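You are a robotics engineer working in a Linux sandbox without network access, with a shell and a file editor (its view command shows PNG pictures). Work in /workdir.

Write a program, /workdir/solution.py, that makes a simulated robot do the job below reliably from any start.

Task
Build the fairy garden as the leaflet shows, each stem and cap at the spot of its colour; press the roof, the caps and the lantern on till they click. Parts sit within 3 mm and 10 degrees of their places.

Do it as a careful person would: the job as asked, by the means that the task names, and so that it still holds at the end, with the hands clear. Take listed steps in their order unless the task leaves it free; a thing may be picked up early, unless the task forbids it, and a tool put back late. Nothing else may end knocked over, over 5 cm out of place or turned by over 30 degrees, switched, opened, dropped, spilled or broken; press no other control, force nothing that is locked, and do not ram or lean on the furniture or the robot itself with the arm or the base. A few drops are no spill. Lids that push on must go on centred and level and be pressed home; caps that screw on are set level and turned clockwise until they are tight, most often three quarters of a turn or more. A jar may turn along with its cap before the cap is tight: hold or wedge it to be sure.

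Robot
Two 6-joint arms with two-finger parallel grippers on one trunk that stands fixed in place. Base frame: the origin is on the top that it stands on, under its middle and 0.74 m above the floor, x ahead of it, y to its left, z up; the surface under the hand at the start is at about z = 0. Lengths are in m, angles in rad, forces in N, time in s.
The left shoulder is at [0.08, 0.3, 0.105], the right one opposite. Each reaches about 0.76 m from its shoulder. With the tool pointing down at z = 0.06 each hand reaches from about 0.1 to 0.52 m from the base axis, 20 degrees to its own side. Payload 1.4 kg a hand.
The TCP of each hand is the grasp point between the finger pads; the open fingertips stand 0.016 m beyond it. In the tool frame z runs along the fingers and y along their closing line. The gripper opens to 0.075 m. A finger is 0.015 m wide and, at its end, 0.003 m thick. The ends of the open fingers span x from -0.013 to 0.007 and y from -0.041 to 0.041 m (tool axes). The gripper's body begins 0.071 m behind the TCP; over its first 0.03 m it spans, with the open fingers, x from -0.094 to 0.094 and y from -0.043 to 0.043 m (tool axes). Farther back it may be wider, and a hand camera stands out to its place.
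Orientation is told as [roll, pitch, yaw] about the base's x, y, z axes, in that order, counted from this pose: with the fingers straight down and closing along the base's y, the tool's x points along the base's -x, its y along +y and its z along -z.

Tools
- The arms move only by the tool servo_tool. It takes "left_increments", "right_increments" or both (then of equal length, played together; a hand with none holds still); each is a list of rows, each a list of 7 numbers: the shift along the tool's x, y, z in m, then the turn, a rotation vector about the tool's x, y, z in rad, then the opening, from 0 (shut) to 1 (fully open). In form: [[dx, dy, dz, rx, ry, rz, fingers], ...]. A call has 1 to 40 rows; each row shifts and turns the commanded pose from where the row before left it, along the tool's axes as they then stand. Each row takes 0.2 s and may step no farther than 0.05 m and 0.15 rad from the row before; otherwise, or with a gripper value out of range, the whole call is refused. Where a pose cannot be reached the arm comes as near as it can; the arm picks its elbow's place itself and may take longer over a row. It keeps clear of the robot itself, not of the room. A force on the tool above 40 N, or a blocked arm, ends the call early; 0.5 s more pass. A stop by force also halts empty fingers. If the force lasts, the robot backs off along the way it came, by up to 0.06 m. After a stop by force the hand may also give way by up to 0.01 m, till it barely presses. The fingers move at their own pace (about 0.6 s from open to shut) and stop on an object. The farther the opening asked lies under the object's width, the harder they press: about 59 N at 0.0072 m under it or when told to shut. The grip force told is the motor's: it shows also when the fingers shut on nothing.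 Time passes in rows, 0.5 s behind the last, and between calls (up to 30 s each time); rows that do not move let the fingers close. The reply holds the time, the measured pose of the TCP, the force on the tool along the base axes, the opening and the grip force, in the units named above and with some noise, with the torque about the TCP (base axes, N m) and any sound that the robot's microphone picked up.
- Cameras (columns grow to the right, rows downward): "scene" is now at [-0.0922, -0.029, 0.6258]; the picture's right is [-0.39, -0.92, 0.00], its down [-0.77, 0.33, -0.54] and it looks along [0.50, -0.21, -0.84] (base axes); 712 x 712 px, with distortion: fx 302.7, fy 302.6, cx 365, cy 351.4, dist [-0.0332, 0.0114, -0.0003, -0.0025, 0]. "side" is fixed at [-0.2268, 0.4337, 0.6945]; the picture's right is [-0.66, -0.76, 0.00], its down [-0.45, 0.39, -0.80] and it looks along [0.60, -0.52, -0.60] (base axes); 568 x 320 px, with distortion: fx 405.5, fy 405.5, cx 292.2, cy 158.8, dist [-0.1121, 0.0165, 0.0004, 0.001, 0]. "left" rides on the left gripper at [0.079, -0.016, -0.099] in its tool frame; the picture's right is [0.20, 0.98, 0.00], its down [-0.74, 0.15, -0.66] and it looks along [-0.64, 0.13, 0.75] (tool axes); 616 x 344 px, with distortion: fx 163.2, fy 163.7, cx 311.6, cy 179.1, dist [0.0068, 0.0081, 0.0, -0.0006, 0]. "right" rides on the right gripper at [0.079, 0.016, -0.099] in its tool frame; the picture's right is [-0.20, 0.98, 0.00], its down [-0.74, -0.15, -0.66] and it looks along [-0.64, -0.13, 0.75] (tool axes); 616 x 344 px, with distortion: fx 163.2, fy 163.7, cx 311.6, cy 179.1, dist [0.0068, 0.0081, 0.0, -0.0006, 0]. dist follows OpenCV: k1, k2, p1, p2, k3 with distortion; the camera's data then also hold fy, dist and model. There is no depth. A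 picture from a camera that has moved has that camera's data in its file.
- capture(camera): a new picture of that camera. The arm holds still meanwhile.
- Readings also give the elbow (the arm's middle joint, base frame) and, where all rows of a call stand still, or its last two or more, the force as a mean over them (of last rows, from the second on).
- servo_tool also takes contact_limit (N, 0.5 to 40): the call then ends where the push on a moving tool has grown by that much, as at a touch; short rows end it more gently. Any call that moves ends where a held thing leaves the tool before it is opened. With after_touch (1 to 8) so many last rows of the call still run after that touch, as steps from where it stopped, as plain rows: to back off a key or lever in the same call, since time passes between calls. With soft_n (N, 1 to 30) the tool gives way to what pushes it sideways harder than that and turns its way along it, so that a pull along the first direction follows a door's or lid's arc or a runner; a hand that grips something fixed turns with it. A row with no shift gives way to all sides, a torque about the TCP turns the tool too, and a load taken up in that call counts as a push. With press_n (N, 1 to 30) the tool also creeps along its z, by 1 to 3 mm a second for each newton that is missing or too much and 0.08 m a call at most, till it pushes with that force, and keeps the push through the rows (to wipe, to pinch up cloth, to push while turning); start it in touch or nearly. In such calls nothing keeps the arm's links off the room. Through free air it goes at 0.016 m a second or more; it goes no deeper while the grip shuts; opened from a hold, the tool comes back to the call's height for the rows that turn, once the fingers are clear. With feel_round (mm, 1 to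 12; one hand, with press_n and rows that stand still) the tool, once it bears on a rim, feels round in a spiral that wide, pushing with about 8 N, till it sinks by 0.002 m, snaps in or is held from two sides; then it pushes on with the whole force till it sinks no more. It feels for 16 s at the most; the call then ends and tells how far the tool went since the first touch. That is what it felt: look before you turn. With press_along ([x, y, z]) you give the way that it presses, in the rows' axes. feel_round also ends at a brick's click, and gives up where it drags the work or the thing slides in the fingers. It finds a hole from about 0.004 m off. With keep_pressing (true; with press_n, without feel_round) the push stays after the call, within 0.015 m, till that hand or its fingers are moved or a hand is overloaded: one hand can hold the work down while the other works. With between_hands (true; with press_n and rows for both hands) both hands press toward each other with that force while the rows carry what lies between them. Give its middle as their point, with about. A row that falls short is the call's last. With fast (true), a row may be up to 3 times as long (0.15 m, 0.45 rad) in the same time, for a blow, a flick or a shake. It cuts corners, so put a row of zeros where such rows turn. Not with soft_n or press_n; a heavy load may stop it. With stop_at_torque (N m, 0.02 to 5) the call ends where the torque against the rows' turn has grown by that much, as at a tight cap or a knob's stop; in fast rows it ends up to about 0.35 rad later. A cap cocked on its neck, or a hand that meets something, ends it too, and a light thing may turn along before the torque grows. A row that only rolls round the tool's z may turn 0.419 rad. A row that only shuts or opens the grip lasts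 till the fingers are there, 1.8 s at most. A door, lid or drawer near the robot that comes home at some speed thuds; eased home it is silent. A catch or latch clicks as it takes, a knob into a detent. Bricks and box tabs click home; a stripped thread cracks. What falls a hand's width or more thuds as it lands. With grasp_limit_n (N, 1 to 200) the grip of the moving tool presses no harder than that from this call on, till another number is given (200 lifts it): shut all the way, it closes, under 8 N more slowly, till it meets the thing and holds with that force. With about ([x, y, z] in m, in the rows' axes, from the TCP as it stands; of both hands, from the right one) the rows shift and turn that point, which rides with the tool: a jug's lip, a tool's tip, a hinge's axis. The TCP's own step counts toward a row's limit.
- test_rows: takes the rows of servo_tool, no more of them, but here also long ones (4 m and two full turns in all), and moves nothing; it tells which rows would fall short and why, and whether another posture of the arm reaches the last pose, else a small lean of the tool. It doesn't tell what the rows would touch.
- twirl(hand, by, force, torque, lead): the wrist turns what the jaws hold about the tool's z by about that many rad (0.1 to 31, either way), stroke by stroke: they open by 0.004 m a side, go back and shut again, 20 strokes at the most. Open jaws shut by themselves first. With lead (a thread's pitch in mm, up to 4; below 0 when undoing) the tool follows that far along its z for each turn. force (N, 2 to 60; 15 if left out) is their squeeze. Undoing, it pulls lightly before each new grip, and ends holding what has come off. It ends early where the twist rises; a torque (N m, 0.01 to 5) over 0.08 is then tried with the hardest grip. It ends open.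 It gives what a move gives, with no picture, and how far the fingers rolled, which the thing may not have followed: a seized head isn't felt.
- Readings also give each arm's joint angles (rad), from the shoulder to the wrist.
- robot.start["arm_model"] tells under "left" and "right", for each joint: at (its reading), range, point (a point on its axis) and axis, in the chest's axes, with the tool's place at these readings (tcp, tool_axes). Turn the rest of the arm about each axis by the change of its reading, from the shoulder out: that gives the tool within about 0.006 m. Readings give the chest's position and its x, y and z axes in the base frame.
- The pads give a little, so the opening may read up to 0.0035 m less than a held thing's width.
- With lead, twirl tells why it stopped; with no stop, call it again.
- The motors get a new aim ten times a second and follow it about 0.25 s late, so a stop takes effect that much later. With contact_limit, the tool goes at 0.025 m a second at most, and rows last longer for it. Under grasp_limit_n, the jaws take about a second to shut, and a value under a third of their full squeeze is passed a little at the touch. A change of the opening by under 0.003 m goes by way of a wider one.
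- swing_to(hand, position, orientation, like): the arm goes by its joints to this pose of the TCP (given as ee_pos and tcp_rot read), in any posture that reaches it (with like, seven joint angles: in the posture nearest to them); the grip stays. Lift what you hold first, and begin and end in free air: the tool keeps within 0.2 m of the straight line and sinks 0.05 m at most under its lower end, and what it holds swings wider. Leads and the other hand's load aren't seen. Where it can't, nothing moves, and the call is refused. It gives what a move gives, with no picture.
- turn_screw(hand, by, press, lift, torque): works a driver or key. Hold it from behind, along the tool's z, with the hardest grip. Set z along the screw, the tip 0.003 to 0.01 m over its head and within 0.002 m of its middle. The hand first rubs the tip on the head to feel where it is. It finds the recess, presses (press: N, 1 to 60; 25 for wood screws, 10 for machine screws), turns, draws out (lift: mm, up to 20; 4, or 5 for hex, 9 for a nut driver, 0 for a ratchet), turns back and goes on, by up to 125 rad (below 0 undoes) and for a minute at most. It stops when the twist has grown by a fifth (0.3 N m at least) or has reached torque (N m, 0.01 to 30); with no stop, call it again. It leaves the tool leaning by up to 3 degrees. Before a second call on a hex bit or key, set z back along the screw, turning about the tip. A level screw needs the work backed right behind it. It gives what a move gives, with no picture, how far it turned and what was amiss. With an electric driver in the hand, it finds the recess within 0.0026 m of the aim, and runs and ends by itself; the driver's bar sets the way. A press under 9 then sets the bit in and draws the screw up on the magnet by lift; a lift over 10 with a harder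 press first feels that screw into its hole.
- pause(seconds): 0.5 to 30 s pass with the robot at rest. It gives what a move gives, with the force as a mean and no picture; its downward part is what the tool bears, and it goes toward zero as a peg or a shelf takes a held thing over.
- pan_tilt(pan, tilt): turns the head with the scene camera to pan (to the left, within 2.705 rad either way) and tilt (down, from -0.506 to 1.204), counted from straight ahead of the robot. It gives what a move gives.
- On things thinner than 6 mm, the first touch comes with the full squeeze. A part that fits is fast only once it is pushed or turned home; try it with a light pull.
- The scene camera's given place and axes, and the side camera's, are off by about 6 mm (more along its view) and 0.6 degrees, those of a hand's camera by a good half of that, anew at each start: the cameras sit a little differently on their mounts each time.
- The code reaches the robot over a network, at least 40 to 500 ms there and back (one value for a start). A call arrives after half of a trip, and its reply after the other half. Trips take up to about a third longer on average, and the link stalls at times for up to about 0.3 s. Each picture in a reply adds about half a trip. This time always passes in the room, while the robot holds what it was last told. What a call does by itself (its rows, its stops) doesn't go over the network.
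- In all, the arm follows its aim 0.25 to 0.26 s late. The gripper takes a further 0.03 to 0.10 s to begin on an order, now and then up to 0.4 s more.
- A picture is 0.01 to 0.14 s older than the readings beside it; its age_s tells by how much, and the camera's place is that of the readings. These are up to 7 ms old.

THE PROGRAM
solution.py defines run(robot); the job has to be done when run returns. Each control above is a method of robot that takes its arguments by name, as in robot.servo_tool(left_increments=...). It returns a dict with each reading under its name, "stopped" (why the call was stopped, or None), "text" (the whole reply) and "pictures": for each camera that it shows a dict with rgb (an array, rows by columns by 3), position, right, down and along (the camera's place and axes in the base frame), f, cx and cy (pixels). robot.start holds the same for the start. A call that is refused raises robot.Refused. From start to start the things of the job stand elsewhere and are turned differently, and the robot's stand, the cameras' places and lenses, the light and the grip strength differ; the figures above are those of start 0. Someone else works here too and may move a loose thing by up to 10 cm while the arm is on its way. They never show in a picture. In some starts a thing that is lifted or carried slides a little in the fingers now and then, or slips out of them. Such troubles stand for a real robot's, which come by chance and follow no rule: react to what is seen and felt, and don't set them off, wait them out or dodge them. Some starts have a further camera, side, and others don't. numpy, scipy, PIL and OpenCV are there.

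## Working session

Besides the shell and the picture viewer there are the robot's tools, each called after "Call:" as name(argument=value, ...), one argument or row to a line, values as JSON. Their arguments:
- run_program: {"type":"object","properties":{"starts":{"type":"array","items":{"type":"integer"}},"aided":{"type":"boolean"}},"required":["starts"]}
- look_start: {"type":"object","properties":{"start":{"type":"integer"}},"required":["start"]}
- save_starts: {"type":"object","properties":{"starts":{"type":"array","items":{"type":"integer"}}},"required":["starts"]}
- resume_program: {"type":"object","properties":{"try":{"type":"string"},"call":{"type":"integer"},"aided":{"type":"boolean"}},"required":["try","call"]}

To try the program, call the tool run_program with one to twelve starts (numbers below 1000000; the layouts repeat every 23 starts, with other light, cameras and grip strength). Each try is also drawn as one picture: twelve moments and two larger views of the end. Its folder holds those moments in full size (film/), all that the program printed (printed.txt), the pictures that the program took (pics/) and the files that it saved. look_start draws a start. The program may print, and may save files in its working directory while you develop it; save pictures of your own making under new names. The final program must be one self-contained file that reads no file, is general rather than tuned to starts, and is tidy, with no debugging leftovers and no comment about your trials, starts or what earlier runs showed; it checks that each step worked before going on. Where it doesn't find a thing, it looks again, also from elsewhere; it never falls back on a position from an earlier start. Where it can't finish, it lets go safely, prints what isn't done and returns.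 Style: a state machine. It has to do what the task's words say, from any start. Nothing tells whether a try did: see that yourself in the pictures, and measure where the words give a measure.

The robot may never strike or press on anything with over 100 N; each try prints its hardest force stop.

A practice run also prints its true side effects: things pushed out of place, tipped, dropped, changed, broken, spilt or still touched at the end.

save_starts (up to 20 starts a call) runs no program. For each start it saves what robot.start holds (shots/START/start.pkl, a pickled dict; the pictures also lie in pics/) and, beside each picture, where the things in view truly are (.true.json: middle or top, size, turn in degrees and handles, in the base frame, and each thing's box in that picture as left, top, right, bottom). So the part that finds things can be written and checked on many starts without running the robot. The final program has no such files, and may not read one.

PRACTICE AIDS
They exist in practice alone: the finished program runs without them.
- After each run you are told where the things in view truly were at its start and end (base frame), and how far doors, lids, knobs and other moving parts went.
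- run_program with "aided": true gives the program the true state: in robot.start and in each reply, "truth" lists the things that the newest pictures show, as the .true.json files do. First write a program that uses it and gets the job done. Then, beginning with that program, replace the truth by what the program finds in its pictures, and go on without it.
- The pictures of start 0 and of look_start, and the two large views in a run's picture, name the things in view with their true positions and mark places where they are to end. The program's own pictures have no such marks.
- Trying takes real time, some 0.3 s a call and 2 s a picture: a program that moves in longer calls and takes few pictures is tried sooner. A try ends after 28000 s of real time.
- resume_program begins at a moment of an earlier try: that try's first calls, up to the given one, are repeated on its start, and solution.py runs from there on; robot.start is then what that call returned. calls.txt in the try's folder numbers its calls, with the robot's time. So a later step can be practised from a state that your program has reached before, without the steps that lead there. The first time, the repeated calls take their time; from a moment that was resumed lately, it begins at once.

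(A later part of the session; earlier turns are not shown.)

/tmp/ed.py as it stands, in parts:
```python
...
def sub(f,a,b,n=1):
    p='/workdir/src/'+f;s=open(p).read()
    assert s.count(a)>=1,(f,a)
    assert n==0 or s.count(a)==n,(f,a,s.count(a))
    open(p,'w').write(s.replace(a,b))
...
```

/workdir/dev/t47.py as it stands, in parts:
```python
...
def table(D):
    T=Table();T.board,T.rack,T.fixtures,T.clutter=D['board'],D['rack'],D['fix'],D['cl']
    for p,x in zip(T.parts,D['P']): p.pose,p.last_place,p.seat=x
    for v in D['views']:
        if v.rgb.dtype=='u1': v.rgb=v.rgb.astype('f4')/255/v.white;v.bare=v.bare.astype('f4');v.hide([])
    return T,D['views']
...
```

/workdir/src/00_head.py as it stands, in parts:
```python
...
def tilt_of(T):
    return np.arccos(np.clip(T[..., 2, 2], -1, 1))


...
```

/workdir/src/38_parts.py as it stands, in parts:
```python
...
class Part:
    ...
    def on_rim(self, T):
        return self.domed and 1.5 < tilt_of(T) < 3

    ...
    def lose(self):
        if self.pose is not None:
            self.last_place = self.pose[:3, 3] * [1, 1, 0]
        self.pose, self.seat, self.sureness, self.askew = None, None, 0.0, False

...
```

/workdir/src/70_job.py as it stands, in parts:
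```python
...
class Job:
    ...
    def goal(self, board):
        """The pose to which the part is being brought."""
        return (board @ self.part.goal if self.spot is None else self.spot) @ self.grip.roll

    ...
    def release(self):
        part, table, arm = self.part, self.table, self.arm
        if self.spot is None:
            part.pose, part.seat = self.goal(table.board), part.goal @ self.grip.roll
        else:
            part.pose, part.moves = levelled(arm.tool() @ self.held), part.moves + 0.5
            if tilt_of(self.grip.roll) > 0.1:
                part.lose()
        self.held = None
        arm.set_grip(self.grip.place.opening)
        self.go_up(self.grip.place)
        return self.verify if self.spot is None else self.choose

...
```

```bash
cd /workdir && cat src/55_grip.py; cat dev/t93.py; cat dev/flip.py; cat dev/rec.py
```

```text
# ---------------------------------------------------------------- choosing a grip

GAPS = np.array([0.011, 0.0075, 0.005])
HEADROOM = 0.078


def holds_on(part, start, turns, width, tips):
    """The poses, in a part's frame, in which the tool can close on it where it stands or lies.

    Fingers that point ahead reach a little past its middle, so that they don't squeeze it out in front of them.
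    """
    middle = apply(start, (tips + 0.006) * UP)
    low = max(middle[2] - 0.006, apply(start, part.cloud)[:, 2].min() + 0.0005)
    turns = [turn for turn in np.radians(turns) if abs(np.cos(turn) * start[2, 1]) < 0.05] or np.radians([90, 270])
    leans = [tool_pose((0.004 * max(-pitch - 0.2, 0), 0, 0), 0, pitch) @ shift(*-PAD)
             for pitch in np.linspace(0.9, -0.9, 13 if len(turns) > 2 else 37)]
    leans = np.array([shift(z=-apply(T, FINGERTIPS)[:, 2].min()) @ T for T in leans])
    holds = np.reshape([inverse(start) @ flat(*middle[:2], yaw_of(start) + turn, low) @ leans for turn in turns], (-1, 4, 4))
    x, y, z = np.moveaxis(carry(inverse(holds), part.cloud), -1, 0) / MM
    by_fingers = (z < 16) & (x > np.interp(z, FINGER[:, 0], FINGER[:, 1])) & (x < 8)
    return holds[~(by_fingers & (abs(y) > width / MM / 2 + 3)).any(1)]


def way_out(arm, tools, lift, rise):
    """Three postures from low to high: straight up by `lift`, then on up to `rise`, backwards if the tool leans far."""
    back = -tools[..., :3, 2]
    way = np.array([tools] * 3)
    way[1:, ..., 2, 3] += lift
    way[2, ..., :3, 3] += (rise - lift) * np.where(back[..., 2:] < 0.87, back / np.maximum(back[..., 2:], 0.5), UP)
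    q = arm.solve(way)
    q[2, ..., 3] = np.minimum(q[2, ..., 3], arm.chain.high[3] - 0.08)
    return q


def pinch_of(hold):
    """The frame between the pads, with y along their closing line and z along the part."""
    return pose(np.c_[np.cross(hold[:3, 1], UP), hold[:3, 1], UP], apply(hold, PAD))


class Reach:
    """How well an arm can bring its fingers down to each of many poses, round a part of some width, and press there."""

    def __init__(self, arm, tools, width, lift, ground, solids, force=0.0):
        self.arm, self.lift, self.rise = arm, lift, max(HEADROOM - ground, lift + 0.008)
        _, first, index = np.unique(tools.reshape(-1, 16).round(4) + 0, axis=0, return_index=True, return_inverse=True)
        q = way_out(arm, tools.reshape(-1, 4, 4)[first], lift, self.rise)
        margin = arm.chain.margin(q).min(0)
        strain = abs(np.nan_to_num(q[0]) - arm.chain.ZERO) @ [0, 0, 0, 0, 4, 0.5] + 0.1 / np.maximum(margin, 0.04)
        rooms, openings, left = np.full(len(first), -1.0), np.zeros(len(first)), np.flatnonzero(margin > 0.04)
        for gap in GAPS[::-1]:
            opening = min(width + 2 * gap, FULL_OPENING)
            room = np.minimum(arm.body.room(q[:, left], solids, opening, enough=0.012).min(0), gap - 0.002)
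            left, room = left[room > rooms[left]], room[room > rooms[left]]
            rooms[left], openings[left] = room, opening
            left = left[room > gap - 0.0021]
        free = rooms > 0.001
        if force and free.any():
            strain[free] += np.clip(-arm.body.own_room(arm.chain.pressing(q[0, free], force), width) / MM + 2, 0, force)
        scores = np.where(free, -24 / (rooms / MM + 1.5) - strain, -np.inf)
        self.score, self.room, self.opening = (each[index].reshape(tools.shape[:-2]) for each in (scores, rooms, openings))

    def berth(self, *index):
        return Berth(self.arm, self.opening[index], self.lift, self.rise, self.room[index])


class Berth:
    """How the hand comes down to a part, or goes up from it."""

    def __init__(self, arm, opening, lift, rise, room):
        self.arm, self.opening, self.lift, self.rise, self.room = arm, opening, lift, rise, room

    def way(self, tool):
        return way_out(self.arm, tool, self.lift, self.rise)


class Grip:
    """A way to take a part up and set it down.

    onset, hold: the tool's pose on the part before and after the fingers shut. roll: the turn it is given where it is set.
    """

    def __init__(self, onset, hold, roll, width, pick, place, score):
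        self.arm, self.onset, self.hold, self.pinch, self.roll = pick.arm, onset, hold, pinch_of(hold), roll
        self.width, self.pick, self.place, self.score = width, pick, place, score

    def likeness(self, other):
        return (self.arm is other.arm) * np.exp(-(norm(between(self.hold, other.hold)[3:]) / 0.5) ** 2)


def find_grips(arm, part, start, goal, rolls, costs, solids, slant=0.0):
    """The grips by which the arm can take the part from a pose to a goal, where it is turned by one of the rolls.

    slant: the angle at which the fingers' closing line stands to the table at first.
    """
    grips, force = [], 0 if goal[2, 3] == 0 else 14 if part.clicks else 5
    for number, (turns, width, tips) in enumerate(part.grips):
        width, tips = width * MM, tips * MM
        lifts = [max(((part.cloud - tips * UP) @ T[..., 2, :3].T).max() + 0.005, 0.025) for T in (start, rolls)]
        holds = holds_on(part, start, turns, width, tips)
        pinches = np.reshape([pinch_of(hold) for hold in holds], (-1, 4, 4)) if slant else np.eye(4)
        onsets = pinches @ pose(rot([slant, 0, 0])) @ inverse(pinches) @ holds
        pick = Reach(arm, start @ onsets, width, lifts[0], apply(start, part.cloud)[:, 2].min(), solids)
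        level = abs(holds[:, :3, 1] @ rolls[:, 2, :3].T) < 0.05
        pairs = np.argwhere(level & np.isfinite(pick.score)[:, None])
        place = Reach(arm, goal @ rolls[pairs[:, 1]] @ holds[pairs[:, 0]], width, lifts[1], goal[2, 3], solids, force)
        pitches = np.arcsin(holds[:, 2, 0].clip(-1, 1))
        ease = pick.score - 3 * abs(pitches + 0.05) - 12 * np.maximum(-pitches - 0.3, 0) ** 2 - 3 * number
        scores = place.score + ease[pairs[:, 0]] - costs[pairs[:, 1]]
        order = np.argsort(-scores)[:np.isfinite(scores).sum()]
        for n in order[np.unique(pairs[order, 0], return_index=True)[1]]:
            i, k = pairs[n]
            grips.append(Grip(onsets[i], holds[i], rolls[k], width, pick.berth(i), place.berth(n), scores[n]))
    return grips


class Mouth:
    """Where the held part would seem to be if it truly sat in its place, as its touches there show."""

    CELL = 0.00025
    OFFSETS = (np.stack(np.indices((65, 65, 49)), -1) - [32, 32, 24]) * CELL

    def __init__(self, part, ray):
        """ray: the direction in which the camera sees the part, along which it tells least."""
        along = self.OFFSETS @ ray
        across = norm(self.OFFSETS - along[..., None] * ray)
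        self.odds = (1 + (along * max(abs(ray[2]), 0.5) / 0.002) ** 2 + (across / 0.001) ** 2) ** -3
        self.part, self.aim, self.misses = part, np.zeros(3), 0

    def touched(self, place, pressed):
        """Takes in where the part seemed to come to rest. Returns the chance that it is in or, if pressed, home."""
        def near(height):
            return 0.9 / (1 + ((z - height) / 0.7) ** 2) ** 2

        lead, z = self.part.lead / MM, (place[2] - self.OFFSETS[..., 2]) / MM
        fits = 0.9 * np.exp(-(norm(place[:2] - self.OFFSETS[..., :2]) / (self.part.play + 0.0002)) ** 3)
        partway = ((z > -0.5) & (z < lead - 1)) / lead
        inside = self.odds * (fits + 0.02) * (0.85 * near(0) + 0.15 * partway if pressed else partway)
        self.odds = inside + self.odds * ((1 - fits) * near(lead - 0.3) + 0.0002)
        chance = inside[z < (3 if pressed else lead)].sum() / self.odds.sum()
        self.odds /= self.odds.sum()
        return chance

    def aim_anew(self, aside=False):
        """Aims at the likeliest place or, to learn the height of the rim, beside it."""
        best = blur(self.odds.sum(2), 0.7 * self.part.play / self.CELL).argmax()
        self.aim = np.r_[self.OFFSETS[:, :, 0, :2].reshape(-1, 2)[best] + 0.0025 * aside, (self.odds * self.OFFSETS[..., 2]).sum()]
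        self.odds = ndimage.gaussian_filter(self.odds, 0.6)
        self.misses += 1
from bench import *
for i in (11,12,13):
    res=[]
    for n in range(10):
        rng=np.random.default_rng(i*100+n);k=int(rng.choice([0,1,2,4,5,9,10,11,12,15,16,18,19,20,22]));J,R=setup(k);T=J.table;p=T.parts[i]
        if p.pose is None: continue
        for o in T.parts[:i]: o.seat=o.goal;o.pose=T.board@o.goal
        rolls=np.array([flat(0,0,t)@p.tipped(1.42)@flat(0,0,u) for t in np.radians(ALL_ROUND[::2]) for u in np.radians(ALL_ROUND[::2])])
        inv=any(J.best_grip(p,p.pose,flat(*pl,0),shift(z=.012)@rolls) for pl in T.free_spots(p)[:4]) if sys.argv[1:] else ''
        while 1:
            u=rng.uniform();c=(1-u)*p.pose[:3,3]+u*(T.board@p.goal)[:3,3]+rng.normal(0,.03,3)
            e=abs(apply(inverse(T.board),c)[:2])-BOARD_HALF*MM;z=LAWN*MM*(e.max()<0)
            P=flat(*c[:2],-np.pi/2,z)@p.tipped(np.pi)
            if abs(e.max())>.015 and min(s.distance(apply(P,p.cloud)+UP*.002).min() for s in T.known([p]))>.001: break
        p.pose=P;t=time.process_time();s,g=J.stopover(p)
        res.append(f"{k} {inv} z{z} "+(f"{g.arm.side[0]}{g.score:.0f}/{np.degrees(tilt_of(g.roll)):.0f} p{np.arcsin(g.hold[2,0]):.1f}" if g else 'NONE')+' %.0fs'%(time.process_time()-t))
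    print(p.name,' | '.join(res),flush=True)
# dev tail: lays the caps on their domes and has them rolled back
_CAP=1000
_plan=Job.plan;_init=Job.__init__
def _i(s,robot):
    import os
    _init(s,robot);s.table.steps=[s.table.steps[6][1:]];s.n={};s.last={};s.k=int(os.getcwd().split('start')[-1])
    for p in s.table.steps[0]: p.after=None
Job.__init__=_i
_SETS=[(4,3),(8,6),(4,6),(14,9),(8,3),(2,2)]
def _p(self):
    part=self.part;part.moves=0;n=self.n.get(part,0)
    if part in self.last: print(part.name,self.last.pop(part),'->','UP' if part.stands() else 'down')
    if n>=3: part.moves=99;return self.choose
    if not part.stands():
        self.k+=1;ROLL[:2]=_SETS[self.k%len(_SETS)];r=_plan(self);self.n[part]=n+1
        self.last[part]=(ROLL[:2],self.grip and round(np.degrees(tilt_of(self.grip.roll))),_R.n);return r
    rolls=np.array([flat(0,0,t)@part.tipped(1.42)@flat(0,0,u) for t in np.radians(ALL_ROUND[::2]) for u in np.radians(ALL_ROUND[::2])])
    for place in self.table.free_spots(part)[:8]:
        self.spot=flat(*place,0);self.grip=self.best_grip(part,part.pose,self.spot,shift(z=.012)@rolls)
        if self.grip and self.grip.arm is self.arm: return self.get_ready
    print(part.name,'cannot invert');part.moves=99;return self.choose
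Job.plan=_p
Job.inspect=lambda s:s.finish
# dev tail: records every call (without pixels) so that a try can be replayed offline
import pickle as _pk,time as _tm,traceback as _tb
_run=run;_CAP=2300
class Recorder:
    def __init__(s,robot):
        s.r=robot;s.start=robot.start;s.Refused=robot.Refused;s.f=open('rec.pkl','wb');s.n=0;s.put('start',{},robot.start)
    def put(s,name,kw,r):
        r=dict(r);r['pictures']={k:{a:b for a,b in p.items() if a!='rgb'} for k,p in (r.get('pictures') or {}).items()}
        _pk.dump((s.n,name,kw,r),s.f);s.f.flush();s.n+=1
        if r.get('clock',0)>_CAP: raise TimeoutError()
    def __getattr__(s,name):
        def f(**kw):
            try: r=getattr(s.r,name)(**kw)
            except s.Refused as e: s.put(name,kw,dict(refused=str(e),text=str(e),stopped=None));raise
            s.put(name,kw,r);return r
        return f
def LOG(tag,**k): _pk.dump(dict(k,tag=tag,call=_R.n-1),_L);_L.flush()
def run(robot):
    globals()['_L']=open('log.pkl','wb')
    t=_tm.process_time();R=Recorder(robot);globals()['_R']=R
    try: _run(R)
    except TimeoutError: print('cap')
    except Exception: print(_tb.format_exc()[-500:])
    print('cpu %.0f calls %d'%(_tm.process_time()-t,R.n))
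```

```bash
cd /workdir && cat src/60_table.py; grep -n -i "cap" src/36_kit.py; cat src/10_board.py | head -50
```

```text
# ---------------------------------------------------------------- what is known of the table

# The hand can't work nearer than this to its arm's foot.
NEAREST = 0.118


class Table:
    """The garden base, the parts and the obstacles round them."""

    def __init__(self):
        self.steps = kit()
        self.parts = sum(self.steps, [])
        self.board = self.rack = None
        self.fixtures, self.clutter = {}, []

    def find_board(self, view):
        """Finds the garden base in a view from the head."""
        board, score = search_board(view, flat(0.3, -0.1, -np.pi / 2), 0.4, np.radians(np.arange(-44, 45, 4)))
        if score > 0.35:
            self.move_board(board)
        return score > 0.35

    def take_as_crowded(self):
        """All round the garden base counts as taken until it has been looked at; the far left always does."""
        self.clutter = [Solid(shift(0.4), 0.4, 1, 0, 0.045)]
        for half, top in ((0.55, 0.07), (0.35, 0.12)):
            self.clutter += [Solid(self.board @ shift(side * 0.7), half, 0.6, 0, top) for side in (-1, 1)]
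        self.fixtures["far left"] = Solid(shift(0.48, self.board[1, 3] + 0.67) @ LEAFLET_LEAN @ shift(0.1), 0.25, 0.3, 0, 0, -0.2)

    def place_wall(self, views, refine=False):
        ys = self.board[1, 3] - np.arange(0.2, 0.8, 0.002)
        if refine and "wall" in self.fixtures:
            ys = self.fixtures["wall"].pose[1, 3] + np.arange(0.175, 0.225, 0.001)
        wall = find_wall(views, ys)
        if wall is not None:
            self.fixtures["wall"] = Solid(wall @ shift(y=-0.2), 1, 0.206, 0, 1)

    def place_leaflet(self, view):
        leaflet = find_leaflet(view, self.board)
        if leaflet is not None:
            self.fixtures["leaflet"] = Solid(leaflet @ LEAFLET_LEAN @ shift(0.1), 0.205, 0.215, 0, 0.006, -0.2)

    def register(self, view):
        """Sets a view from the head right by the garden base in it, unless that has been moved."""
        self.unhide(view)
        board, _ = search_board(view, self.board, 0.12, np.arange(-6, 7) * 0.025)
        T, _, matched, _ = fit_edges(view, inverse(view.pose) @ board, BOARD_EDGES, sigmas(10, 10, 6, 0.6, 0.6, 2),
                                     (4, 3, 2, 2), view.free)
        if matched > 60 and norm(between(self.board, board)[:3]) > 0.04:
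            self.move_board(board)
        elif matched > 60:
            view.pose = self.board @ inverse(T)

    def move_board(self, board):
        self.board = levelled(board)
        for part in self.parts:
            if part.seat is not None:
                part.pose = self.board @ part.seat

    def known(self, without=()):
        """The solids of everything that has been recognised."""
        solids = [*ROBOT_BODY, *self.fixtures.values(), Solid(self.board, *BOARD_HALF * MM, 0, LAWN * MM)]
        solids += [] if self.rack is None else [Solid(self.rack, *RACK_HALF, 0, RACK_TOP)]
        return solids + [solid for part in self.parts if part.pose is not None and part not in without
                         for solid in part.solids(part.pose)]

    def sight(self, view, reach=0.0):
        """The garden base's pose as a view shows it, or None; with `reach` it is sought that far round its place."""
        self.unhide(view)
        board = self.board
        if reach:
            board, _ = search_board(view, board, reach, np.arange(-3, 3.1) * reach)
        T, spread, matched, shown = fit_edges(view, inverse(view.pose) @ board, BOARD_EDGES,
                                              sigmas(10, 10, 10, 3, 3, 3) if reach else sigmas(3, 3, 1.5, 0.4, 0.4, 1),
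                                              (8, 8, 4, 2, 2) if reach else (5, 2, 2), view.free)
        return view.pose @ T if matched > max(60, 0.6 * shown) and np.trace(spread[:3, :3]) < MM ** 2 else None

    def unhide(self, view, part=None, clouds=()):
        """Marks in a view what all the parts but one hide, and what further clouds of points do."""
        others = [apply(each.pose, each.cloud) for each in self.parts if each.pose is not None and each is not part]
        view.hide([*POST, *clouds, *others])

    @staticmethod
    def worth(view, part, T):
        """How well a view shows a part at T, from 0 to about 1."""
        points = apply(inverse(view.pose) @ T, part.cloud)
        away = norm(points.mean(0))
        shown = (sample(view.depth, view.pixels(points)) > points[:, 2].clip(0.03)).mean()
        return shown ** 2 * view.focal[0] / 800 / max(away, 0.2) * np.sqrt(view.pose[2, 3] / away)

    @staticmethod
    def floor(T):
        """The height under which a part that stands at T is hidden in a slot."""
        foot = T[2, 3] * (tilt_of(T) < 0.1)
        return RACK_TOP if 0.003 < foot < 0.009 else LAWN * MM if 0.009 < foot < 0.017 else -1.0

    def slot(self, T):
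        """The rack's slot in which a part at T stands, or None."""
        if self.rack is None or self.floor(T) != RACK_TOP:
            return None
        slot = min((self.rack @ each for each in RACK_SLOTS), key=lambda each: norm(each[:3, 3] - T[:3, 3]))
        return slot if slot[:3, 0] @ T[:3, 0] > 0 else slot @ flat(0, 0, np.pi)

    @staticmethod
    def filled(slot, view):
        """Below 0 where a view shows bare wood round a slot of the rack, above 0 where something covers it."""
        span = np.linspace(-1, 1, 9)
        red, _, blue = plan_view(view, slot, 0.01 * span, 0.004 * span, RACK_TOP - RACK_FLOOR, view.rgb).mean((0, 1))
        return np.clip(3 * (blue - 0.8 * red) / (red + 0.01), -0.5, 0.3)

    def best_for(self, part, views, T):
        """The few views that show a part at T best."""
        worths = np.array([self.worth(view, part, T) for view in views])
        return [views[i] for i in np.argsort(worths)[-3:] if worths[i] >= 0.2 * worths.max()]

    def match(self, part, views, T):
        """Fits a part that rests about at T to the views: its pose and how well it fits. In the rack it may lean."""
        views, slot, floor = self.best_for(part, views, T), self.slot(T), self.floor(T)
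        if slot is not None:
            pivot = shift(z=(RACK_TOP - RACK_FLOOR) / 2)
            spread = spread_about(pivot, sigmas(1.2, 1.2, 0, 4, 0, 0.4))
            T, quality = best_fit(fit_shape([view], part.shape, slot, spread, (4, 3, 2, 1, 1, 0), floor) for view in views)
            return flat(*(T @ pivot)[:2, 3], yaw_of(T), RACK_FLOOR), quality / part.usual_fit + self.filled(slot, views[-1])
        rest = inverse(levelled(T @ shift(*part.middle))) @ T
        spread = spread_about(inverse(rest), sigmas(10, 10, 0.5, 0, 0, 12 * (part.flat_sided or 0.1 < tilt_of(T) < 3)))
        for slacks in ((5, 3, 2, 1) if part.radius > 0.025 or tilt_of(T) > 0.1 else (3, 2, 1), (1, 1, 0)):
            fitted, quality = fit_shape(views, part.shape, T, spread, slacks, floor)
            T = levelled(fitted @ inverse(rest)) @ rest
            if quality < 0.05:
                break
        return T, quality / part.usual_fit

    @staticmethod
    def match_turn(part, view, T):
        """Turns a part that is round but for its windows till they are where a view shows them: its pose and how well it fits."""
        span = {"upper storey": 60, "lantern": 30}.get(part.name, 180)
        poses = [T @ flat(0, 0, turn) for turn in np.radians(np.arange(-span, span, 6))]
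        costs = [np.subtract(*compare(view, part.shape, each, 0)[2:]) for each in poses]
        T, quality = fit_shape([view], part.shape, poses[np.argmin(costs)], sigmas(1, 1, np.sin(tilt_of(T)), 0, 0, 5), (1, 0, 0))
        return T, quality / part.usual_fit

    @staticmethod
    def bore_shows(part, view, T):
        """Above 0 where a view shows the dark bore of a part that lies upside down at T, below 0 where it ought to but doesn't."""
        span = np.linspace(-0.45, 0.45, 13) * part.radius
        bright = plan_view(view, T, span, span, 0, np.where(view.free > 0.5, view.rgb.max(-1), 1))
        return (0.65 - bright.min() / (np.median(bright) + 0.001)) * 2 * unit(view.pose[:3, 3] - T[:3, 3])[2] ** 2

    def match_stance(self, part, view):
        """Makes out which way round a part is: by its windows and, if it may have fallen, end for end."""
        self.unhide(view, part)
        fits = [(part.pose, 0)]
        if part.last_place is not None and part.rests[-1] > 3 and not part.on_rim(part.pose):
            fits = [self.match(part, [view], T) for T in (part.pose, part.flipped())]
        turned = [self.match_turn(part, view, T) for T, _ in fits] if part.period and not part.flat_sided else fits
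        scores = [quality - 0.008 * tilt_of(T) + (part.on_dome(T) and self.bore_shows(part, view, T)) for T, quality in turned]
        lead = part.sureness + scores[0] - scores[-1]
        LOG("stance", name=part.name, fits=[(T, s) for (T, _), s in zip(turned, scores)])  #dev
        best, part.sureness = int(lead < 0), abs(lead) + 0.02
        part.pose = (turned if tilt_of(fits[best][0]) < 0.1 else fits)[best][0]

    def fit_rack(self, views, T):
        unseen = [part for part in self.parts if part.racked and part.pose is None]
        for slacks in ((5, 5, 3, 2), (2, 1, 1, 0)):
            for view in views:
                self.unhide(view, clouds=[apply(T @ slot, part.cloud) for slot in RACK_SLOTS for part in unseen[:2]])
            T, quality = fit_shape(views, RACK, T, sigmas(5, 5, 0, 0, 0, 3), slacks)
        return T, quality

    def find_rack(self, search, unseen):
        """Of the things that look like the rack, takes the one in which its missing parts show best."""
        found = [(None, -np.inf)]
        for number, T in enumerate(search.racks()):
            self.rack, quality = self.fit_rack(self.best_for(unseen[0], search.views, T), T)
            for view in search.views:
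                self.unhide(view)
            fits = sorted(max(self.match(part, search.views, self.rack @ slot)[1] for part in unseen[:2]) for slot in RACK_SLOTS)
            found.append((self.rack, quality + sum(fits[-len(unseen):]) - 0.3 * number))
        self.rack, _ = best_fit(found)

    def match_rack(self, views):
        """Fits the rack to the views; what stands in it goes along, or is lost with it."""
        T, quality = self.fit_rack(views, self.rack)
        if quality < 0.45:
            T, quality = best_fit([(T, quality)] + [self.fit_rack(views, self.rack @ shift(*side)) for side in 0.012 * circle(4)])
        LOG("rack", quality=quality, T=T)  #dev
        for part in self.parts:
            if part.pose is not None and self.slot(part.pose) is not None:
                part.pose = T @ inverse(self.rack) @ part.pose
                if quality < 0.15:
                    part.lose()
        self.rack = T if quality >= 0.15 else None

    def review(self, view, wanted):
        """Brings a loose part and those round it up to date. Returns whether all of them are still there."""
        place, known = wanted.pose[:3, 3], [part for part in self.parts if part.pose is not None]
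        if self.slot(wanted.pose) is not None:
            self.match_rack([view])
        for part in known:
            if part.pose is not None and part.seat is None and norm(part.pose[:3, 3] - place) < 0.13:
                self.unhide(view, part)
                if self.worth(view, part, part.pose) > (0.15 if part is wanted else 0.4):
                    T, quality = self.match(part, [view], part.pose)
                    if quality < 0.55:
                        T, quality = best_fit([(T, quality)] + [self.match(part, [view], shift(*side) @ part.pose)
                                                                for side in 0.007 * circle(6)])
                    LOG("review", name=part.name, quality=quality, old=part.pose, T=T, worth=self.worth(view, part, part.pose))  #dev
                    if quality > 0.55:
                        part.pose = T
                    elif quality < 0.3:
                        part.lose()
        return all(part.pose is not None for part in known)

    def guesses(self, search, part, areas, count):
        """Poses worth trying for a part; one that has been lost may have fallen over, or onto the lawn or the rack."""
        guesses, lost = [], part.last_place is not None
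        if part.racked and self.rack is not None:
            guesses = [self.rack @ slot for slot in RACK_SLOTS]
        for angle in part.rests if lost else [] if guesses else [0]:
            rest, round_from_above = part.tipped(angle), not part.flat_sided and not 0 < abs(angle) < 3
            yaws = np.radians([-90] if round_from_above else np.arange(-90, 270 if angle else 90, 30))
            sides = np.r_[[(0, 0)], 0.006 * circle(4)][:5 if count > 1 and round_from_above else 1]
            for ground, allowed in areas if lost else areas[:1]:
                places = search.candidates(part.paints, apply(rest, part.cloud), ground, allowed, count * (1 if lost else 3))
                guesses += [flat(*place[:2] + side, yaw, ground) @ rest for place in places for yaw in yaws for side in sides]
        return guesses

    def share_out(self, found, least):
        """Gives the missing parts the places that suit them best as a whole, one part to a place."""
        taken = [apply(part.pose, part.middle) for part in self.parts if part.pose is not None]
        places = []
        for quality, T, middle, name in sorted(found, key=lambda each: -each[0]):
            if quality > 0.4 and all(norm(middle - other) > 0.02 for other in taken):
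                fits = next((fits for other, fits in places if norm(middle - other) < 0.02), None)
                if fits is None:
                    places.append((middle, {name: (quality, T)}))
                else:
                    fits.setdefault(name, (quality, T))
        missing = [part for part in self.parts if part.pose is None]
        gains = np.reshape([[fits.get(part.name, [0.4])[0] for _, fits in places] for part in missing], (len(missing), len(places)))
        for i, k in zip(*linear_sum_assignment(gains, maximize=True)):
            if gains[i, k] > least:
                T = missing[i].pose = places[k][1][missing[i].name][1]
                self.clutter = [solid for solid in self.clutter if solid.distance(T[:3, 3] + 0.005 * UP) > 0.005]
                LOG("found", name=missing[i].name, quality=gains[i, k], T=T)  #dev

    def find_parts(self, views, everywhere=True):
        """Seeks the parts whose places aren't known, the surest first: round their last places, or all round the garden base."""
        for view in views:
            self.unhide(view)
        search = Search(views, self.board)
        unseen = [part for part in self.parts if part.racked and part.pose is None]
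        if unseen and self.rack is None or len(unseen) == len(RACK_SLOTS):
            self.find_rack(search, unseen)
        if self.rack is not None and unseen:
            self.match_rack(self.best_for(unseen[0], views, self.rack))
        trays = [solid for solid in search.strangers(search.clear_of(self.known(), 0.016)) if solid.half[:2].min() > 0.06]
        tops = [(top, ~search.clear_of([Solid(T, *half, 0, 1)], 0))
                for T, half, top in ((self.board, BOARD_HALF * MM, LAWN * MM), (self.rack, RACK_HALF, RACK_TOP)) if T is not None]
        workplace = (search.places[..., 1] < self.board[1, 3] + 0.37) & everywhere
        for least, count in ((0.8, 1), (0.65, 2), (0.45, 4)):
            for view in views:
                self.unhide(view)
            search.weigh()
            bare, found = search.clear_of(self.known() + trays[:len(trays) * (least > 0.5)], 0.006), []
            for part in {part.name: part for part in self.parts if part.pose is None}.values():
                near = workplace | (part.last_place is not None and norm(search.places - part.last_place) < 0.16)
                for guess in self.guesses(search, part, [(ground, area & near) for ground, area in [(0, bare), *tops]], count):
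                    T, quality = self.match(part, views, guess)
                    found.append((quality * part.trust(T), T, apply(T, part.middle), part.name))
            self.share_out(found, least)
        if everywhere:
            self.clutter = search.strangers(search.clear_of(self.known(), 0.016) & search.clear_of(KEPT_CLEAR, 0.06))

    def board_shift(self, foot):
        """The least free shift of the garden base that takes its places far enough from an arm's foot, or None."""
        def gap(board):
            return min(norm((board @ part.goal)[:2, 3] - foot[:2]) for part in self.parts)

        def free(board):
            base = Solid(board, *BOARD_HALF * MM, 0.008, LAWN * MM)
            return all(base.distance(part.pose[:3, 3]) > part.radius for part in self.parts if part.pose is not None)

        shifts = [np.r_[length * way, 0] for length in np.arange(0.015, 0.05, 0.005) for way in circle(12)[[0, 1, -1]]]
        shifts = [each for each in shifts if gap(self.board) < NEAREST and free(shift(*each) @ self.board)]
        return max(shifts, key=lambda each: min(gap(shift(*each) @ self.board), NEAREST + 0.015), default=None)

    def side_spots(self, part):
        """Free poses on the table along the garden base's sides, with y pointing away from it."""
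        spots = [self.board @ flat(0, 0, side * np.pi / 2) @ shift(*np.roll(BOARD_HALF, side) * MM * [along, 1])
                 for side in range(4) for along in (-0.7, 0, 0.7)]
        solids = self.known([part]) + self.clutter
        return [spot for spot in spots if min(solid.distance(apply(spot, (0, 0.03, 0.01))) for solid in solids) > 0.025]

    def free_spots(self, part):
        """Places on the table with room round them, the roomiest first."""
        x, y = np.mgrid[0.14:0.5:0.02, -0.34:0.35:0.02].reshape(2, -1)
        places, spots = np.c_[x, y + self.board[1, 3], 0.005 + 0 * x], []
        room = np.min([solid.distance(places) for solid in self.known([part]) + self.clutter], 0) - part.radius
        ease = np.where(room > 0.015, np.minimum(room, 0.05) - 0.2 * abs(x - 0.33), -np.inf)
        while np.isfinite(ease.max()):
            spots.append(places[ease.argmax(), :2])
            ease[norm(places[:, :2] - spots[-1]) < 0.07] = -np.inf
        return spots
66:def cap_shape(radius, colour):


# ---------------------------------------------------------------- the garden base

LAWN = 20.0
BOARD_HALF = np.array([140.0, 90.0])
SPOTS = {"black": (-118, -30), "purple": (52, 56), "yellow": (112, 52), "blue": (108, -6), "brown": (114, -60)}
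STONES = [(-75, -20), (-64, -34), (-46, -36), (-29, -33), (52, -34), (67, -28), (79, -15)]
COTTAGE = (-75, 36)
DOOR_SLOT = (-75, 1.5)
FENCE_SLOTS = [(-102, -74), (-46, -74), (62, -74)]
BRIDGE_SLOTS = [(-11, -32), (35, -32)]
GREEN = np.array([-0.5, 1.0, -0.5])


def board_outlines():
    """Anticlockwise outlines on the lawn, each with the colour mix that rises outwards."""
    def box(centre, half):
        return centre + np.array([(-1, -1), (1, -1), (1, 1), (-1, 1)]) * half

    y = np.linspace(-BOARD_HALF[1], BOARD_HALF[1], 40)
    x = 12.1 + 7 * np.cos((y - 9.8) / 26.56)
    outlines = [(box(0, BOARD_HALF - 0.4), -GREEN), (np.r_[np.c_[x + 13.6, y], np.c_[x - 13.6, y][::-1]], GREEN)]
    outlines += [(centre + 13.55 * circle(24), np.array([-0.7, 0.7, 0]) if colour == "yellow" else GREEN)
                 for colour, centre in SPOTS.items()]
    outlines += [(centre + circle(14) * [7.95, 6.4], GREEN) for centre in STONES]
    outlines += [(box(DOOR_SLOT, (12.6, 3.1)), GREEN)]
    outlines += [(box(centre, (22.6, 3.1)), GREEN) for centre in FENCE_SLOTS]
    outlines += [(box(centre, (5.6, 10.6)), GREEN) for centre in BRIDGE_SLOTS]
    return outlines


def board_edges():
    points, directions, mixes, groups = [], [], [], []
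    for number, (outline, mix) in enumerate(board_outlines()):
        for side, (a, b) in enumerate(zip(outline, np.roll(outline, -1, axis=0))):
            count = max(1, int(norm(b - a) / 4))
            for share in (np.arange(count) + 0.5) / count:
                point = a + share * (b - a)
                if abs(point[1]) < 89 or not -12 < point[0] < 23:
                    points.append([*point, LAWN])
                    directions.append([*unit(b - a), 0])
                    mixes.append(mix)
                    groups.append(number + 3 if number else side)
    return np.array(points) * MM, np.array(directions), np.array(mixes), np.array(groups)


BOARD_EDGES = board_edges()
```

```bash
cd /tmp && cat > e6.py <<'E'
from ed import *
sub('70_job.py','''            if tilt_of(self.grip.roll) > 0.1:
                part.lose()
''','''            if part.on_rim(self.grip.roll):
                part.pose = self.goal(table.board)
            elif tilt_of(self.grip.roll) > 0.1:
                part.lose()
''')
E
python3 e6.py; cd /workdir; sed -n 60,75p src/36_kit.py; ./build.sh rec.py; export OMP_NUM_THREADS=1 OPENBLAS_NUM_THREADS=1; cd dev; time timeout 550 python3 t93.py
```

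```text
def lamp_post_shape():
    return Shape(lathe(BORE + painted("iron", (11.3, 0), (11.3, 2.7), (6.9, 9.5), (5.5, 16), (5.3, 54), (6.7, 56),
                                      (6.7, 58), (3, 58)) + peg(58), 16))


def cap_shape(radius, colour):
    dome = circle(20)[:6] * (radius, 0.75 * radius) + (0, 8)
    return Shape(lathe(BORE + painted(colour, (radius - 1, 0), (radius, 1), *dome)))


def lantern_shape():
    body = lathe(BORE + painted("iron", (9.8, 0), (9.8, 3), (9.4, 3)) + painted("pane", (9.4, 16))
                 + painted("iron", (11.2, 16), (11.2, 18), (1.3, 26.4), (0, 26.4)), 6)
    bar = slab([8.8, 10.2], 3, 16, -0.5, 0.5, "iron")
    return Shape(body + [(apply(flat(0, 0, np.radians(angle)), corners), paint)
purple cap 10  z0.0 NONE 2s | 4  z0.0 NONE 2s | 9  z0.0 NONE 2s | 10  z0.02 NONE 3s | 20  z0.02 NONE 2s | 22  z0.02 NONE 4s | 5  z0.02 NONE 4s | 18  z0.02 r-49/100 p0.9 2s | 19  z0.0 NONE 3s | 12  z0.0 NONE 3s
yellow cap 16  z0.0 NONE 3s | 20  z0.0 NONE 2s | 16  z0.0 NONE 3s | 22  z0.0 NONE 2s | 16  z0.0 NONE 3s | 1  z0.0 NONE 3s | 4  z0.0 NONE 2s | 15  z0.0 NONE 2s | 16  z0.0 r-51/110 p0.8 2s | 9  z0.0 NONE 2s
blue cap 11  z0.0 NONE 2s | 1  z0.0 NONE 2s | 11  z0.0 NONE 2s | 12  z0.0 NONE 2s | 22  z0.02 NONE 2s | 15  z0.0 NONE 3s | 22  z0.0 r-54/120 p0.6 3s | 2  z0.0 NONE 2s | 15  z0.0 NONE 2s | 16  z0.0 NONE 2s
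real	1m21.506s
user	1m20.723s
sys	0m0.177s
```

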